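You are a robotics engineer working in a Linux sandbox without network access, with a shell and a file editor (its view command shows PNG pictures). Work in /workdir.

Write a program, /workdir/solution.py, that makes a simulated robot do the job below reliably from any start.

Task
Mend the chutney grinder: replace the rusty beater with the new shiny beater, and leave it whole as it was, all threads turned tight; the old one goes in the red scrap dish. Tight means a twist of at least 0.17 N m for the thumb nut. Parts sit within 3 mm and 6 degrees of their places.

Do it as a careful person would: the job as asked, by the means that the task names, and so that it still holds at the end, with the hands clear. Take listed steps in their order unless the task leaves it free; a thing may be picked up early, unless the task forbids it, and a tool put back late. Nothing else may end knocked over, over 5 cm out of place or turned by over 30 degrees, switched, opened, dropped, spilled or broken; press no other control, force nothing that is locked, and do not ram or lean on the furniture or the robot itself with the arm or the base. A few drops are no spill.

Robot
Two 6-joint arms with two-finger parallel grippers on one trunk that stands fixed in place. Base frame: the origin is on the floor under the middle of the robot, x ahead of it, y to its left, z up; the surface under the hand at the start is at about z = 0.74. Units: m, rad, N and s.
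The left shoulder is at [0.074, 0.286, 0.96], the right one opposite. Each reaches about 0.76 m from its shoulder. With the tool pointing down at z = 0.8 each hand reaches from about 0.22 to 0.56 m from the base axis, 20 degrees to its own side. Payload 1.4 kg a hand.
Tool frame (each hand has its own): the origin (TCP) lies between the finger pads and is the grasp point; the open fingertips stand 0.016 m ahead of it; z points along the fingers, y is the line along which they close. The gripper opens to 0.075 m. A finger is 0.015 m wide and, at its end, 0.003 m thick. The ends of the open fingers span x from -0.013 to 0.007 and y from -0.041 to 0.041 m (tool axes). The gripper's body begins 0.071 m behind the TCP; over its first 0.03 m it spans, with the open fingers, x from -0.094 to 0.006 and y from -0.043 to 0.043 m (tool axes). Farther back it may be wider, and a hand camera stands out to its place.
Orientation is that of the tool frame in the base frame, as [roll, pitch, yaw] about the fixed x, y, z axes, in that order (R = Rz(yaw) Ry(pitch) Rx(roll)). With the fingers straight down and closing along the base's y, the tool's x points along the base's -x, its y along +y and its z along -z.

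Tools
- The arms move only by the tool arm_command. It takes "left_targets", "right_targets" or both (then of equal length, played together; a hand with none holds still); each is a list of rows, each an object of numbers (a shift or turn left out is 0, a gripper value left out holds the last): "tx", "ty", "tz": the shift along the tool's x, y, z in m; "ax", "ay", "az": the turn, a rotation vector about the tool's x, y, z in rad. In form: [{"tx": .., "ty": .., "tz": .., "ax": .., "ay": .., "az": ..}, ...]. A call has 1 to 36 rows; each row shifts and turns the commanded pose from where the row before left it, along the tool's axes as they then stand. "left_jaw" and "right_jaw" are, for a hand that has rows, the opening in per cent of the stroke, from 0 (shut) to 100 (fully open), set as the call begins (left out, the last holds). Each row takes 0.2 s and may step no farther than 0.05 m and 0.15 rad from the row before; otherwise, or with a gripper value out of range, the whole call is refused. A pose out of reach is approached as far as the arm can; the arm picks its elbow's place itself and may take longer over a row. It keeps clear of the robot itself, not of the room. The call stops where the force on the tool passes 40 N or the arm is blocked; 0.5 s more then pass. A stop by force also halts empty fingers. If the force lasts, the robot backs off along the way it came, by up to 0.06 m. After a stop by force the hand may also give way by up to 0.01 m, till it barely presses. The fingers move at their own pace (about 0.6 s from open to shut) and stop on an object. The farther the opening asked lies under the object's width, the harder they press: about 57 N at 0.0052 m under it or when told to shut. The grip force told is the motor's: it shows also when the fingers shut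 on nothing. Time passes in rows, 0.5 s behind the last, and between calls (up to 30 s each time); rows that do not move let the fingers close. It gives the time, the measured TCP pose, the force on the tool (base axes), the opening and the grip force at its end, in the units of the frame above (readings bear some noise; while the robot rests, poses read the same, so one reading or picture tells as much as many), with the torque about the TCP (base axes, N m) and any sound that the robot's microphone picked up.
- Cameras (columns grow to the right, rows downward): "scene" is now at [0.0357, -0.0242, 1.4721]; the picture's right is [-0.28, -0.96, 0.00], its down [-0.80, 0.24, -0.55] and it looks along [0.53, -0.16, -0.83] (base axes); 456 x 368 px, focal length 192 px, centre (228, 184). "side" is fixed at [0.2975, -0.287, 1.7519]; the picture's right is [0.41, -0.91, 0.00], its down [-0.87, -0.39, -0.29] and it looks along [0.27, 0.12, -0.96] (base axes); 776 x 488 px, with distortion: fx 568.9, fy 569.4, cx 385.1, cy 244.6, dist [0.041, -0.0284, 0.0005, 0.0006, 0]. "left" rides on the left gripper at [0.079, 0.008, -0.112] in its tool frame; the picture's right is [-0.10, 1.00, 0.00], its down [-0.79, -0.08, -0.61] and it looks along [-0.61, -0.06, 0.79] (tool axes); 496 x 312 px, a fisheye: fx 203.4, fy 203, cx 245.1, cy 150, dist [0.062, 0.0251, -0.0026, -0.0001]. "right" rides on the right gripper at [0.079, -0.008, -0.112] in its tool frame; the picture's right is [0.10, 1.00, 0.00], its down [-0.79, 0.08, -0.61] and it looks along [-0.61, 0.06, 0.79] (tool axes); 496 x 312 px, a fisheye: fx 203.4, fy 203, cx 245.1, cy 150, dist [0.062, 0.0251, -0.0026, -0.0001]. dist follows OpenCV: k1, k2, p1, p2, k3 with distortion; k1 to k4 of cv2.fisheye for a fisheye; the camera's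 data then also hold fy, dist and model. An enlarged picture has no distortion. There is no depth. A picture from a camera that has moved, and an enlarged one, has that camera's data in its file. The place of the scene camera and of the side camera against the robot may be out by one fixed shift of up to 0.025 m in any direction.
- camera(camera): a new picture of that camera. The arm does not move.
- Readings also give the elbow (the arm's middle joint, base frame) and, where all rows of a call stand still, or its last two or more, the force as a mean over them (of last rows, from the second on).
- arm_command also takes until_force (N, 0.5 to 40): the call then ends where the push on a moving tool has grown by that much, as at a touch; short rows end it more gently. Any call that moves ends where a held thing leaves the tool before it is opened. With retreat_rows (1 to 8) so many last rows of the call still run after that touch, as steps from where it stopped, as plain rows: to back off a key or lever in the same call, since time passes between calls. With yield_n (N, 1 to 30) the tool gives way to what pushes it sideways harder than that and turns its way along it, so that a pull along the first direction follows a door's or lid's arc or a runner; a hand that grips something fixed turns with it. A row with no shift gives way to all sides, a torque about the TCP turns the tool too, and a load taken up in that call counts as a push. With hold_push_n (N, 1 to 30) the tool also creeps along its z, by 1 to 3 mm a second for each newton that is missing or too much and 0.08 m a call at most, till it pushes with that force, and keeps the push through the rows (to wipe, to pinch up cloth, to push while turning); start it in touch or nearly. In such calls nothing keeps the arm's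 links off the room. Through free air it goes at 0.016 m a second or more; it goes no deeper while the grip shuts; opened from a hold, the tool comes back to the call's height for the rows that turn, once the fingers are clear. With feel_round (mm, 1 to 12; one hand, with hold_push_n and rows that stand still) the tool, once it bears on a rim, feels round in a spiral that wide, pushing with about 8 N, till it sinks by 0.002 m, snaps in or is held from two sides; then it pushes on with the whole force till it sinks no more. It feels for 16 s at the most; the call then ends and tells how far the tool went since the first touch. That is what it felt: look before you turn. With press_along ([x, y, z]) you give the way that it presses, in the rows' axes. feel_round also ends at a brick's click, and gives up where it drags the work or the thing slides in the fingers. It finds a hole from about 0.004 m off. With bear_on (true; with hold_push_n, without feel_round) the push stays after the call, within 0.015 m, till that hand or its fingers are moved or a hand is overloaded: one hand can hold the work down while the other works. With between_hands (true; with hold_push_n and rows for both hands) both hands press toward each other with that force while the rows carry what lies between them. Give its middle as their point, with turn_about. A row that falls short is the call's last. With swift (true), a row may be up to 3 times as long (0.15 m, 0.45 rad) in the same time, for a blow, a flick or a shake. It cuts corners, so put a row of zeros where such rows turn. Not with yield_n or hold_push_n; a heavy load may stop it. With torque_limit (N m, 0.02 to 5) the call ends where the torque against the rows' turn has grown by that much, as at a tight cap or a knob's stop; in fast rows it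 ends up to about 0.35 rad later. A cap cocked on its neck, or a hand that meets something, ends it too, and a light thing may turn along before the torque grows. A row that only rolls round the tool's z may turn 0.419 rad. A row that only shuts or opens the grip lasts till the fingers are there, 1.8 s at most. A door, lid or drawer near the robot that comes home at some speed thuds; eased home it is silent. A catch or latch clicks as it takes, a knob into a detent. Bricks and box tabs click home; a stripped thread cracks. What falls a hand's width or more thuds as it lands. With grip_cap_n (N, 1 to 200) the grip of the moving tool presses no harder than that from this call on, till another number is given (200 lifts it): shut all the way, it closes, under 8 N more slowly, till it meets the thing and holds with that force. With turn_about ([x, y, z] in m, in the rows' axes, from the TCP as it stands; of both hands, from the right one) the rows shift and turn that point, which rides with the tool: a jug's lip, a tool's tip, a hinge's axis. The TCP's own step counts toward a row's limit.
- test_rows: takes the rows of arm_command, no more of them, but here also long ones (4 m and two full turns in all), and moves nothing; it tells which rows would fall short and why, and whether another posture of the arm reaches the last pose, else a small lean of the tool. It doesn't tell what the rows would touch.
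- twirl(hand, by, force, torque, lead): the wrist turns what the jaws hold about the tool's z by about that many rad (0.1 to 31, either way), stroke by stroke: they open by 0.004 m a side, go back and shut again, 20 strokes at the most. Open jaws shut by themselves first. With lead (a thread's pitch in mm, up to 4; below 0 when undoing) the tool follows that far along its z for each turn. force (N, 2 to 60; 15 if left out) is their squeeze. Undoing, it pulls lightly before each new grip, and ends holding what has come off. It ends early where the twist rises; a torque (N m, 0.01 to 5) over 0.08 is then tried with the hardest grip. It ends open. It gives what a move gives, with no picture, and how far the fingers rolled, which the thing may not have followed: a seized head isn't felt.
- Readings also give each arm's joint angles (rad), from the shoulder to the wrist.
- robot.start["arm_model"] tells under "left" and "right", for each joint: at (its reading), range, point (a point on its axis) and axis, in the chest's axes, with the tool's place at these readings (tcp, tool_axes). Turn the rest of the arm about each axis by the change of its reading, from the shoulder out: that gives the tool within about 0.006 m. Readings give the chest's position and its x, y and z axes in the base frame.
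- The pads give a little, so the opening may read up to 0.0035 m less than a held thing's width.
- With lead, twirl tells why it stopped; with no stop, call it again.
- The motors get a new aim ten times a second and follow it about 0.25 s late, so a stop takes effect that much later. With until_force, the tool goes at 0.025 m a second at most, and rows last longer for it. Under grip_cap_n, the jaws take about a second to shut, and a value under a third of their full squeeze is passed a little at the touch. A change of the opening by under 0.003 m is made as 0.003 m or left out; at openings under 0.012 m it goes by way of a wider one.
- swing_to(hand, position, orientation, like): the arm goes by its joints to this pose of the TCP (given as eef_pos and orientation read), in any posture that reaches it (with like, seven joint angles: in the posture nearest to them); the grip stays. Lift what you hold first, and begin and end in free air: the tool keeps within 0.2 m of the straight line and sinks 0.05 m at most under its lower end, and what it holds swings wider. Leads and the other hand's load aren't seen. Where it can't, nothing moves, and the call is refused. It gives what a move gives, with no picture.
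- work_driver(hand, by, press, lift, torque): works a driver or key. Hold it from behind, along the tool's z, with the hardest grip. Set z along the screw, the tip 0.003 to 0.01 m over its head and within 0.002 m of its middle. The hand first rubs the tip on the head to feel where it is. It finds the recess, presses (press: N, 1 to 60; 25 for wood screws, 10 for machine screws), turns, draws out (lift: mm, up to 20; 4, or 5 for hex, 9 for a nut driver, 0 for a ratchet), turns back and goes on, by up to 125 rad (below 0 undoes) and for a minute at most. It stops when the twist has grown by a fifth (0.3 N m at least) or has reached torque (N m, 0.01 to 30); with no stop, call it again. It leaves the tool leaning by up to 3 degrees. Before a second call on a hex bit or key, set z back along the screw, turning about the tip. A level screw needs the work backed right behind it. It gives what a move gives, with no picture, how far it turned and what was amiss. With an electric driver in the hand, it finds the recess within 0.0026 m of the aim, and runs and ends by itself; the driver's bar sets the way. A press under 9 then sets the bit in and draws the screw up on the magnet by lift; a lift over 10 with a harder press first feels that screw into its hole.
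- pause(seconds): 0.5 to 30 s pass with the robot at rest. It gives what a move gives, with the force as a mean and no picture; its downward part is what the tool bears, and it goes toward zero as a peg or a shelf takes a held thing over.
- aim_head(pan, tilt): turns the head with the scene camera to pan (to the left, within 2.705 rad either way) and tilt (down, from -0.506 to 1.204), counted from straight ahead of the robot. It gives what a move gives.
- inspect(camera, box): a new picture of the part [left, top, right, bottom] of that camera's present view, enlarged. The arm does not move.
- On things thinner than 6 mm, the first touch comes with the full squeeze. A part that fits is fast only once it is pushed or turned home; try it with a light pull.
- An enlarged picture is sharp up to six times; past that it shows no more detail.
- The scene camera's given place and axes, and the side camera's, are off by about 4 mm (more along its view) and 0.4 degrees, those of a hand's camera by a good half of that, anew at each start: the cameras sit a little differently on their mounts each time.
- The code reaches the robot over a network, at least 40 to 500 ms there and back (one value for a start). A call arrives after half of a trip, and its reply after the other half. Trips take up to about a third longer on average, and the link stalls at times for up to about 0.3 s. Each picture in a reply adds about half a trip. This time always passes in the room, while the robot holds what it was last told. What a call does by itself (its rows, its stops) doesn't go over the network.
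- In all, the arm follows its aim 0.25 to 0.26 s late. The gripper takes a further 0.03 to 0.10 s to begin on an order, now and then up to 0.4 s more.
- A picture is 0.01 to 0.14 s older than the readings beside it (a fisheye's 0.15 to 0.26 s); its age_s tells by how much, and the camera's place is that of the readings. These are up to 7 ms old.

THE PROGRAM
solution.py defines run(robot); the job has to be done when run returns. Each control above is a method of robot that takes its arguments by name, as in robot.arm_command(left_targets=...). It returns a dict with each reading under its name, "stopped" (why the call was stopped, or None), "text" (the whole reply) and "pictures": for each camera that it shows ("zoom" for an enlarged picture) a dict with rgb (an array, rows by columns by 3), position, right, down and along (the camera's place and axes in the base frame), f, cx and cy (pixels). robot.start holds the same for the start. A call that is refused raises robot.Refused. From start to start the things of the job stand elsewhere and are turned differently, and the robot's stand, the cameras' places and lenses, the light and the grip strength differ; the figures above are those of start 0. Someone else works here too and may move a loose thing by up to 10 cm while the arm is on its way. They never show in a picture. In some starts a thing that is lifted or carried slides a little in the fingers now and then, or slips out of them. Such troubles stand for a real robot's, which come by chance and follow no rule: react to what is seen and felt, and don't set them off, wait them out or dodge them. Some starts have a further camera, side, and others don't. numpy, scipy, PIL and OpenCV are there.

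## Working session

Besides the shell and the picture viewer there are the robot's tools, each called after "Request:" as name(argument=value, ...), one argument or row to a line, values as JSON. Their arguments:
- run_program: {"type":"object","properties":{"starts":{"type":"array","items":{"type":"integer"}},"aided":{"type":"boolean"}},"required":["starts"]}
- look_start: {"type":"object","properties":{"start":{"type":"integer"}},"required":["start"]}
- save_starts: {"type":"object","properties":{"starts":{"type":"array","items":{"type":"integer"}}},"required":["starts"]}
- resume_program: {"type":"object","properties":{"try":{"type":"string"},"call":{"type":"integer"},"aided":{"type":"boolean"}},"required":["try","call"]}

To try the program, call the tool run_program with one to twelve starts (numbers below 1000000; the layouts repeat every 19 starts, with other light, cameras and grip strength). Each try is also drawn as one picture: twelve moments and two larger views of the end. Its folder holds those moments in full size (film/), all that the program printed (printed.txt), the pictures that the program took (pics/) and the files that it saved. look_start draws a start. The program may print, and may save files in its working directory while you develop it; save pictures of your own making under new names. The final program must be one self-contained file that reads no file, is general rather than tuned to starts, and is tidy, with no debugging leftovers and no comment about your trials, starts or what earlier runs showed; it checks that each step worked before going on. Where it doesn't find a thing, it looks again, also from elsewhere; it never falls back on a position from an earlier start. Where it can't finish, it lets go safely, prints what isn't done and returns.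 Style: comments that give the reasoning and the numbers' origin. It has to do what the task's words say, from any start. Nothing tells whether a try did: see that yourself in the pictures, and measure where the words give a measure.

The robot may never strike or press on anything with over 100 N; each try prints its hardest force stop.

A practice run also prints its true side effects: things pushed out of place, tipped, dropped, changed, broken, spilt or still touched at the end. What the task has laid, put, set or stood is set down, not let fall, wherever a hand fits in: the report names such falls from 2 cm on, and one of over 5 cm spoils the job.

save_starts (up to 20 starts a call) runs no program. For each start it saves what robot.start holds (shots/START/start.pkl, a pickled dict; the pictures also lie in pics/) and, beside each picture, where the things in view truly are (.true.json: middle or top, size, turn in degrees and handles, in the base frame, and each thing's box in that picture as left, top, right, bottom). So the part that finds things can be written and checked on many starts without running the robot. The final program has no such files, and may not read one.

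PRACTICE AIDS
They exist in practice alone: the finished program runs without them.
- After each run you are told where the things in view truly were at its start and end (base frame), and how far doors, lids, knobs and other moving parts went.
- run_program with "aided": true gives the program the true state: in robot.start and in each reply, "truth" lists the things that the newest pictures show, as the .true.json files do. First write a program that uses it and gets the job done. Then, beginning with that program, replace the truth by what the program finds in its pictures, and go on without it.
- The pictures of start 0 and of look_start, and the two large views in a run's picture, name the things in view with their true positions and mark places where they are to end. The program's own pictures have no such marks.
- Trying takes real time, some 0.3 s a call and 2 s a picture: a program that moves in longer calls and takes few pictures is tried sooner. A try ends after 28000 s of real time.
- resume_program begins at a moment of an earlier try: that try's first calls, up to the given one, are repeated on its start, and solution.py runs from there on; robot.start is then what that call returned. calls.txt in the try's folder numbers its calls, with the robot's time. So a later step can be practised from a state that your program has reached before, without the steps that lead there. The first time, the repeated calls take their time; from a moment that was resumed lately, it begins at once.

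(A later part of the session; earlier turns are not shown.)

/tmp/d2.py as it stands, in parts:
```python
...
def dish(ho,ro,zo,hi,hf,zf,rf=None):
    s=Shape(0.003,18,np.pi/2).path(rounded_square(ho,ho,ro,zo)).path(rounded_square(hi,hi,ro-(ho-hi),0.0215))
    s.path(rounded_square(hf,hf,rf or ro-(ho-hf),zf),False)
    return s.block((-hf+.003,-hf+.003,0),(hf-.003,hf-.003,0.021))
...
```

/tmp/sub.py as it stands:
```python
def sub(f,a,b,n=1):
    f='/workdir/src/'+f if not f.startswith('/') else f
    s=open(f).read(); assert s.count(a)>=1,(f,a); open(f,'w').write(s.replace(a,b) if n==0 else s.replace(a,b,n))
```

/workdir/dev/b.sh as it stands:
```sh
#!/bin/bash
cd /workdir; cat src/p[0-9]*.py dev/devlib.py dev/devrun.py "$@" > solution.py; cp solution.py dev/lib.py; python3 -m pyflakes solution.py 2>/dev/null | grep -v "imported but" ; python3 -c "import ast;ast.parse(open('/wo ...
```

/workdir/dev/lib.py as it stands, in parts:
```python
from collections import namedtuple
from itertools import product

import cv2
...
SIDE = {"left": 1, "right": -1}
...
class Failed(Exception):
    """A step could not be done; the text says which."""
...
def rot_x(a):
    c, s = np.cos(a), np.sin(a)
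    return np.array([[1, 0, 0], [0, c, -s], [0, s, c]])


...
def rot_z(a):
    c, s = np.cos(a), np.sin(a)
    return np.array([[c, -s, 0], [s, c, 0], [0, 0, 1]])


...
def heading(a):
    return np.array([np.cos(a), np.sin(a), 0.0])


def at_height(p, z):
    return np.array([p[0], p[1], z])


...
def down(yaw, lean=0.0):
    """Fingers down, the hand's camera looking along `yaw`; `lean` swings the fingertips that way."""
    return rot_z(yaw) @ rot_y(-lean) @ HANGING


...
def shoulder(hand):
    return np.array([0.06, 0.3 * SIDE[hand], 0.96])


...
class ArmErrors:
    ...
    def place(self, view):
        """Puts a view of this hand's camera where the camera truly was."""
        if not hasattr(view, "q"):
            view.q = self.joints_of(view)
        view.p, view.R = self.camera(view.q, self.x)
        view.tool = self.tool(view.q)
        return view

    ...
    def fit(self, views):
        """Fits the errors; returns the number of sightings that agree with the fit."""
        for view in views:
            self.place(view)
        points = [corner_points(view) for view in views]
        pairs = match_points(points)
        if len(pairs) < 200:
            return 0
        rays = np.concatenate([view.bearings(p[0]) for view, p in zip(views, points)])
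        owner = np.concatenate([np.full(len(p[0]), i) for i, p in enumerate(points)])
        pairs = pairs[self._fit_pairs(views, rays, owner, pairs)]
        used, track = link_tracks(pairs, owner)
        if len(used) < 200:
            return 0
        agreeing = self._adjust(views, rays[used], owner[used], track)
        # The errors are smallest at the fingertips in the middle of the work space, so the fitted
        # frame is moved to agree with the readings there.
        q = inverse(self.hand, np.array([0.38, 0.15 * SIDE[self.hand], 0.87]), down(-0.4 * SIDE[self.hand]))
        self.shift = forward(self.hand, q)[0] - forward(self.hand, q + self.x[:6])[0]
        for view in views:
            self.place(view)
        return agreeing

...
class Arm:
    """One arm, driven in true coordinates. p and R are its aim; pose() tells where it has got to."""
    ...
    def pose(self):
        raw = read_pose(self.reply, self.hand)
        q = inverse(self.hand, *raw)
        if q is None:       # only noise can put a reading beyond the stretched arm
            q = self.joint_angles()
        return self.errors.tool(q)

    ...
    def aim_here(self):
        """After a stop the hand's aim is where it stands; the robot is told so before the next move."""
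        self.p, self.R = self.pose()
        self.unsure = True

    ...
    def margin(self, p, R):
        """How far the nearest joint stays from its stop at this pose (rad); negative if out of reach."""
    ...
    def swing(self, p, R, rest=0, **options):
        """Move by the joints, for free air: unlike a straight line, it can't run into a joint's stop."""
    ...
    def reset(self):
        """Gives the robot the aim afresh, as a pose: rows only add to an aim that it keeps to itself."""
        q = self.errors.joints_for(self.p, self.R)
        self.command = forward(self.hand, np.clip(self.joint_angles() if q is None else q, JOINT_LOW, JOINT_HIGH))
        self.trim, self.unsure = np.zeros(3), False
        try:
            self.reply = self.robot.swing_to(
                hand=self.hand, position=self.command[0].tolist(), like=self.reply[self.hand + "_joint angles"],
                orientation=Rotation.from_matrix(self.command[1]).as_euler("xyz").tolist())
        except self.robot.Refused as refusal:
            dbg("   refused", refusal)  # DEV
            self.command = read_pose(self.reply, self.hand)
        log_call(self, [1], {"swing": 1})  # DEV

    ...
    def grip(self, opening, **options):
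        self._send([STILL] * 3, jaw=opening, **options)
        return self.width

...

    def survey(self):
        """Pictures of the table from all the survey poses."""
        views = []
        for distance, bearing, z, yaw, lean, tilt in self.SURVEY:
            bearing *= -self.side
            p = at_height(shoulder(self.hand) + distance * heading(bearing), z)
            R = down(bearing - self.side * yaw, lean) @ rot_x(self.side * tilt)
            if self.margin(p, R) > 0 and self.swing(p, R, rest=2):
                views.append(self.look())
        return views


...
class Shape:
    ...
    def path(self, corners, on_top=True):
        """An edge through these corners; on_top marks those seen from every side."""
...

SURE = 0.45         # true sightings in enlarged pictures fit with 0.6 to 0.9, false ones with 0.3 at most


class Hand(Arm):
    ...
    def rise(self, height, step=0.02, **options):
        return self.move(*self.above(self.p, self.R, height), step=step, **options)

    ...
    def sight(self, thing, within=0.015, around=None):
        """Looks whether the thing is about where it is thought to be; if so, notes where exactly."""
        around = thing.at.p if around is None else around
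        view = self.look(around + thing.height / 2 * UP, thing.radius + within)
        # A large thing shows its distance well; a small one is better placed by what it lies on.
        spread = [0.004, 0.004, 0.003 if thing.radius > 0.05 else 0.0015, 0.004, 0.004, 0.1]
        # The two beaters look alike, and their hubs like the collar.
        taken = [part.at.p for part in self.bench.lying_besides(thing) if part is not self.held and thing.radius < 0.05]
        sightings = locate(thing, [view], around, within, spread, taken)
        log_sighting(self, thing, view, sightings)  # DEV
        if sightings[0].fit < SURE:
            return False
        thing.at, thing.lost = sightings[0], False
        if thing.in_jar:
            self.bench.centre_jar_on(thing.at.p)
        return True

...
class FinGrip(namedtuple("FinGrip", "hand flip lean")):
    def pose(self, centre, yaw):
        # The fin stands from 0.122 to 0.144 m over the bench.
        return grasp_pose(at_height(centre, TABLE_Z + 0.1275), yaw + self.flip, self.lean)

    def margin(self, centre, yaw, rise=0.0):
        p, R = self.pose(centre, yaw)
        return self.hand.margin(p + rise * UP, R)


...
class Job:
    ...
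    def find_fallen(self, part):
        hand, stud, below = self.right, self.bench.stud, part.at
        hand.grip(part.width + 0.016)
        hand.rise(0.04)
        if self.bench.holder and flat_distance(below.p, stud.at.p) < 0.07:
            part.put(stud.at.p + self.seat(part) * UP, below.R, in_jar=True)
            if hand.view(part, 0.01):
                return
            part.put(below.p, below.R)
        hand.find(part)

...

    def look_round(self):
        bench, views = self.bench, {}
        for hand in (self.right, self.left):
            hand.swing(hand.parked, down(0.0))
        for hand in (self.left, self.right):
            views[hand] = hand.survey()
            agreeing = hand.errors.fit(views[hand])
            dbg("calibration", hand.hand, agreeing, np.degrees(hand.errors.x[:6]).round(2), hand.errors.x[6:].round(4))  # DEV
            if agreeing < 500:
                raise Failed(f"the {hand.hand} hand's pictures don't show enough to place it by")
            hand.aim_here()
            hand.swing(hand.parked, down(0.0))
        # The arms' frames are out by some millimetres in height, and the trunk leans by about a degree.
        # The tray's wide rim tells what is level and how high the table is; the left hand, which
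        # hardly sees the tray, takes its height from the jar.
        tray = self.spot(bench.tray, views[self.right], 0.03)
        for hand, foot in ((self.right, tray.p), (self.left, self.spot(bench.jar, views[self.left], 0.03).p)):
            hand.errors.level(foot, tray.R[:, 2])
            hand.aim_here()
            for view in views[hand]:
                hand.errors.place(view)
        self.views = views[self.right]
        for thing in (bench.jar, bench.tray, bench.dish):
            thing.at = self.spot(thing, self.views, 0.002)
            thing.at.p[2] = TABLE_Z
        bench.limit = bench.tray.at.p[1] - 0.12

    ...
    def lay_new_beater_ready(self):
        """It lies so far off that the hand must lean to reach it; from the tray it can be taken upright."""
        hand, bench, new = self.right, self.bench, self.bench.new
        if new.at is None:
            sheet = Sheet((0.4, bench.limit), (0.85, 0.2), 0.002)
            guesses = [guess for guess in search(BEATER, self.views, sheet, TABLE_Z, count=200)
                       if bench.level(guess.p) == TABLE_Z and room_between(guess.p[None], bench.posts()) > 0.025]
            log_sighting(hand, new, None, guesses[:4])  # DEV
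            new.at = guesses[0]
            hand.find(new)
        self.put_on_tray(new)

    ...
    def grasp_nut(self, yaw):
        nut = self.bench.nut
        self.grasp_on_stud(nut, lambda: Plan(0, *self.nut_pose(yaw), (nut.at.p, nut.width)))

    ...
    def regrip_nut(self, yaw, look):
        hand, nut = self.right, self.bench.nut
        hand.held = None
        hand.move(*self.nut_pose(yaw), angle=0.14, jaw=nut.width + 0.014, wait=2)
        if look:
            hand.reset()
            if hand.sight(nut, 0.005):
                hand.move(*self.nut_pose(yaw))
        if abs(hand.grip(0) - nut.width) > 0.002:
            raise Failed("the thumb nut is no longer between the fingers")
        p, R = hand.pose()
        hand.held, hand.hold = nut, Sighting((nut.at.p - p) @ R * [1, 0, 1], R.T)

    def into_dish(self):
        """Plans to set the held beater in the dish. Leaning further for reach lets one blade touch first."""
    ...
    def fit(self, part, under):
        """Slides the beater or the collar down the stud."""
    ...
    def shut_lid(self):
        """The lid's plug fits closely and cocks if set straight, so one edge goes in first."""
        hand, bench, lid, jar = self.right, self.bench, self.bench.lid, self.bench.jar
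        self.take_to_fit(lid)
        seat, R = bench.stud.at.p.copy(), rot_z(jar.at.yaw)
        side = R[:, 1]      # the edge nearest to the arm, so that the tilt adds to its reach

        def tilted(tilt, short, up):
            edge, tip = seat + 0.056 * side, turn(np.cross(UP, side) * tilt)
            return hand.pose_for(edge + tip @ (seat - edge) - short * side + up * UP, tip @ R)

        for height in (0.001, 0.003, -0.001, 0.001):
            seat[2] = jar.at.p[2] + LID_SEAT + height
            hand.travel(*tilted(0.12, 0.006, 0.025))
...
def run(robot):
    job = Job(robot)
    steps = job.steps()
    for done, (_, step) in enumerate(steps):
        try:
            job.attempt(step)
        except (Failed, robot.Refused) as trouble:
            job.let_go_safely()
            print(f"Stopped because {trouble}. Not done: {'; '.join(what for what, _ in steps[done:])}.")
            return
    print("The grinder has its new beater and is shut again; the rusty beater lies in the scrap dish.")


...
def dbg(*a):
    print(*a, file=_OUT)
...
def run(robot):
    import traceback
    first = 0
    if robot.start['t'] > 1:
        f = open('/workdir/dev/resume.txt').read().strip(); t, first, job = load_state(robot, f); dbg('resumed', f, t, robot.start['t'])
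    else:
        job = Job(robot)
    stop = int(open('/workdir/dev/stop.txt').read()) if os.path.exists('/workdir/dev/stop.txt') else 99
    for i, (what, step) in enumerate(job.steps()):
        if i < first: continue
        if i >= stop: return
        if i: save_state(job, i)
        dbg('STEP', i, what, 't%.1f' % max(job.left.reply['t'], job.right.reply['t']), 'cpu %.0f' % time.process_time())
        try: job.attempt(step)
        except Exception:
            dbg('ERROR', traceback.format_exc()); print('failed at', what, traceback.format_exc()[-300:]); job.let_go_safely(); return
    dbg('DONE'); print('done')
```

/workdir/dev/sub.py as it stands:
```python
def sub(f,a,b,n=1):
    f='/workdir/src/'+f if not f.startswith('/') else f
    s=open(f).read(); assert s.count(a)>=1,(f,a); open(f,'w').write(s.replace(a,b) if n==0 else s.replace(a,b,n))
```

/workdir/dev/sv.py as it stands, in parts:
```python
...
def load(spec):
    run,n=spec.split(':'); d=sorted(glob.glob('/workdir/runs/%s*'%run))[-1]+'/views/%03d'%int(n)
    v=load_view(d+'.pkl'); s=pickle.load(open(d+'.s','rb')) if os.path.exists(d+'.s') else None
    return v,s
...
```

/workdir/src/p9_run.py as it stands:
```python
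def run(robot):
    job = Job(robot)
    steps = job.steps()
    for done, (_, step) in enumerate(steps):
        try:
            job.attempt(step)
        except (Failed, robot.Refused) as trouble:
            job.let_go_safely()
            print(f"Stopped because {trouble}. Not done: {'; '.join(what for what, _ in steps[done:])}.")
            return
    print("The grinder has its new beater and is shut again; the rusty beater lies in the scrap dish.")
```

```bash
cd /workdir && cp -r src dev/src_ctx6 && cat dev/sub.py && cat > /tmp/ed.py <<'E'
import sys; sys.path.insert(0,'/workdir/dev')
from sub import sub
S='/workdir/src/'
sub(S+'p3_arm.py','''        except self.robot.Refused as refusal:
            dbg("   refused", refusal)  # DEV
''','''        except self.robot.Refused:
            dbg("   refused")  # DEV
''')
sub(S+'p3_arm.py','''    def survey(self):
        """Pictures of the table from all the survey poses."""
        views = []
        for distance, bearing, z, yaw, lean, tilt in self.SURVEY:
            bearing *= -self.side
            p = at_height(shoulder(self.hand) + distance * heading(bearing), z)
            R = down(bearing - self.side * yaw, lean) @ rot_x(self.side * tilt)
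''','''    def survey(self, farther):
        """Pictures of the table from all the survey poses, with the camera raised by `farther` (rad)."""
        views = []
        for distance, bearing, z, yaw, lean, tilt in self.SURVEY:
            bearing *= -self.side
            p = at_height(shoulder(self.hand) + distance * heading(bearing), z + 0.1 * farther)
            R = down(bearing - self.side * yaw, lean + farther) @ rot_x(self.side * tilt)
''')
sub(S+'p2_calib.py','''        for view in views:
            self.place(view)
        points = [corner''','''        self.x, self.tilt, self.shift = np.zeros(12), np.eye(3), np.zeros(3)
        for view in views:
            self.place(view)
        points = [corner''')
sub(S+'p8_job.py','''    def look_round(self):
        bench, views = self.bench, {}
        for hand in (self.right, self.left):
            hand.swing(hand.parked, down(0.0))
        for hand in (self.left, self.right):
            views[hand] = hand.survey()
            agreeing = hand.errors.fit(views[hand])
            dbg("calibration", hand.hand, agreeing, np.degrees(hand.errors.x[:6]).round(2), hand.errors.x[6:].round(4))  # DEV
            if agreeing < 500:
                raise Failed(f"the {hand.hand} hand's pictures don't show enough to place it by")
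            hand.aim_here()
            hand.swing(hand.parked, down(0.0))
''','''    def look_round(self):
        """Where a round of pictures doesn't show enough, the next is taken from higher up, looking farther out."""
        for hand in (self.right, self.left):
            hand.swing(hand.parked, down(0.0))
        for farther in (0.0, 0.15):
            with suppress(Failed):
                return self.take_stock(farther)
        self.take_stock(0.3)

    def take_stock(self, farther):
        """Fits both arms' errors and finds the jar, the tray and the dish."""
        bench, views = self.bench, {}
        for hand in (self.left, self.right):
            views[hand] = hand.survey(farther)
            hand.swing(hand.parked, down(0.0))
            agreeing = hand.errors.fit(views[hand])
            dbg("calibration", hand.hand, agreeing, np.degrees(hand.errors.x[:6]).round(2), hand.errors.x[6:].round(4))  # DEV
            hand.aim_here()
            hand.swing(hand.parked, down(0.0))
            if agreeing < 500:
                raise Failed(f"the {hand.hand} hand's pictures don't show enough to place it by")
''')
sub(S+'p8_job.py','''            views[hand] = hand.survey(farther)
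            hand.swing(hand.parked, down(0.0))
''','''            views[hand] = hand.survey(farther)
''')
sub(S+'p1_geom.py','from collections import namedtuple\n','from collections import namedtuple\nfrom contextlib import suppress\n')
sub(S+'p8_job.py','''            new.at = guesses[0]
''','''            new.at = guesses[0] if guesses else bench.dish.at       # only where the search begins
''')
sub(S+'p6_bench.py','''SURE = 0.45         # true sightings in enlarged pictures fit with 0.6 to 0.9, false ones with 0.3 at most
''','''# The least fit that counts as a sighting: clean edges give 0.6 to 0.9, clutter gives about 0.3. A part
# known to be on the stud may do with less, as the jar's wall hides and shades some of it.
SURE, LIKELY = 0.45, 0.35
''')
sub(S+'p6_bench.py','''        if sightings[0].fit < SURE:
            return False
        thing.at''','''        if sightings[0].fit < (LIKELY if thing.in_jar and not thing.lost else SURE):
            return False
        thing.at''')
sub(S+'p8_job.py','''        hand.rise(0.04)
        if self.bench.holder and''','''        hand.rise(0.04)
        part.lost = True
        if self.bench.holder and''')
sub(S+'p8_job.py','''        seat, R = bench.stud.at.p.copy(), rot_z(jar.at.yaw)
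''','''        # The tab goes over the handle; the jar has given way by about 1.5 degrees since it was last seen whole.
        seat, R = bench.stud.at.p.copy(), rot_z(jar.at.yaw + 0.025)
''')
sub(S+'p8_job.py','''        if abs(hand.grip(0) - nut.width) > 0.002:
            raise Failed("the thumb nut is no longer between the fingers")
        p, R = hand.pose()
''','''        if abs(hand.grip(0) - nut.width) > 0.002:
            hand.grip(nut.width + 0.014)
            hand.rise(0.04)
            return self.grasp_nut(yaw)
        p, R = hand.pose()
''')
sub(S+'p9_run.py','except (Failed, robot.Refused) as trouble','except (Failed, robot.Refused, np.linalg.LinAlgError) as trouble')
E
python3 /tmp/ed.py
cat > src/head.txt <<'E'
"""Mends the chutney grinder: the rusty beater comes out, the shiny one goes in.

Inside the jar a stud carries the beater, a collar and a thumb nut, all under a snap-on lid.

1. Each hand photographs the bench from a dozen poses. That shows how far the true hand is from
   the motors' readings, and where the jar, the tray, the scrap dish and the shiny beater are.
2. The jar is slid to where both arms reach it, and the left hand holds it by the handle.
3. The right hand lays lid, nut and collar on the tray, puts the rusty beater in the dish, and
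   builds the grinder up again round the shiny one.
4. The jar is slid back to where it stood.

Things are found by fitting their known edges to the hand cameras' pictures. Each is looked at
again from just above before it is taken, and again in the fingers before it is set anywhere.
Units are metres, radians and newtons; p is a place and R a matrix of axes, both in the base frame.
"""
E
cat > dev/final.sh <<'E'
#!/bin/bash
cd /workdir; cat src/head.txt src/p[0-9]*.py | grep -v '# DEV$' | python3 -c "import sys;sys.stdout.write(sys.stdin.read().rstrip()+'\n')" > solution.py
python3 -m pyflakes solution.py; python3 -c "import ast;ast.parse(open('/workdir/solution.py').read())"; wc solution.py; grep -n "dbg\|log_\|DEV" solution.py
E
chmod +x dev/final.sh; dev/b.sh; python3 - <<'E'
import sys; sys.path.insert(0,'/workdir/dev')
from lib import *
S=pickle.load(open('/workdir/shots/0/start.pkl','rb'))
class Rob: start=S
for h in SIDE:
    a=Arm(Rob,h)
    for f in (0,.15,.3):
        o=[]
        for distance, bearing, z, yaw, lean, tilt in a.SURVEY:
            bearing*=-a.side
            p = at_height(shoulder(h) + distance * heading(bearing), z + 0.1 * f)
            R = down(bearing - a.side * yaw, lean + f) @ rot_x(a.side * tilt)
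            o.append(a.margin(p,R))
        print(h,f,np.round(o,2))
E
timeout 500 python3 dev/mock.py 0 2 18 | cut -c1-900
```

```text
def sub(f,a,b,n=1):
    f='/workdir/src/'+f if not f.startswith('/') else f
    s=open(f).read(); assert s.count(a)>=1,(f,a); open(f,'w').write(s.replace(a,b) if n==0 else s.replace(a,b,n))
left 0 [0.18 0.5  0.62 0.47 0.19 0.19 0.32 0.65 0.48 0.19 0.11 0.22]
left 0.15 [0.25 0.63 0.77 0.44 0.21 0.26 0.46 0.79 0.43 0.2  0.19 0.34]
left 0.3 [0.33 0.77 0.92 0.41 0.22 0.33 0.59 0.94 0.38 0.2  0.26 0.47]
right 0 [0.18 0.5  0.62 0.47 0.19 0.19 0.32 0.65 0.48 0.19 0.11 0.22]
right 0.15 [0.25 0.63 0.77 0.44 0.21 0.26 0.46 0.79 0.43 0.2  0.19 0.34]
right 0.3 [0.33 0.77 0.92 0.41 0.22 0.33 0.59 0.94 0.38 0.2  0.26 0.47]
0 |1 G[L0.50 r0.6 m0.33 c57] P[L0.50 r0.0 m1.08 c19] |2 jar:rf0.00 |3 vis:jar0.55 |4 G[L0.00 r-1.4 m0.42 c39] P[L0.00 r0.3 m0.59 c11] |5 P[L0.00 r0.0 m0.97 c17] |6 G[L0.30 r-0.8 m0.89 c9] P[L0.30 r0.0 m0.93 c19] |7 G[L0.38 r0.2 m1.16 c4] P[L0.60 r0.0 m0.31 c14 fall2] |8 G[L0.38 r0.0 m1.24 c23] room1.16/4 |9 G[L0.30 r0.8 m0.98 c15] room1.01/9 |10 G[L0.00 r0.4 m0.98 c15] room0.30/7 |11 |12 G[L0.00 r0.3 m0.59 c26] |13 jar:rf0.00 worst 0.14 0.10 t625 looks44 cpu4
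2 |1 G[L0.75 r0.0 m0.35 c17] P[L0.75 r0.0 m1.01 c19] |2 jar:lf-0.25 jar:rf0.25 |3 |4 G[L0.00 r-1.3 m0.30 c39] P[L0.00 r0.3 m0.51 c12] |5 P[L0.00 r0.0 m0.86 c17] |6 G[L0.30 r-0.4 m0.89 c9] P[L0.30 r-0.0 m1.16 c20] |7 G[L0.38 r0.3 m1.08 c4] P[L0.95 r0.1 m0.17 c8 fall12] |8 G[L0.38 r1.5 m0.47 c31] room1.07/4 |9 G[L0.30 r0.6 m1.16 c13] room0.92/9 |10 G[L0.00 r0.2 m0.86 c13] room0.31/7 |11 |12 G[L0.00 r0.3 m0.51 c37] |13 jar:rf0.25 jar:lf-0.25 worst 0.11 0.10 t657 looks48 cpu5
18 |1 G[L0.90 r0.2 m0.24 c11 blade] P[L0.90 r0.0 m0.68 c13] |2 jar:lf0.50 jar:rf0.50 |3 |4 G[L0.00 r-1.3 m0.30 c39] P[L0.00 r0.6 m0.59 c11] |5 P[L0.00 r0.0 m0.86 c17] |6 G[L0.30 r-0.4 m0.89 c9] P[L0.30 r-0.0 m1.16 c18] |7 G[L0.38 r0.3 m1.08 c4] P[L1.05 r0.0 m0.17 c5 fall15] |8 G[L0.38 r1.6 m0.43 c30] room1.07/4 |9 G[L0.30 r0.6 m1.16 c13] room0.92/9 |10 G[L0.00 r0.2 m0.86 c13] room0.31/7 |11 |12 G[L0.00 r0.6 m0.59 c26] |13 jar:rf0.25 jar:lf0.50 worst 0.10 0.10 t663 looks48 cpu5
```

```bash
cd /workdir && dev/final.sh; cp solution.py dev/final_a.py
```

```text
 1980 11878 96856 solution.py
python3.13: No module named pyflakes
```

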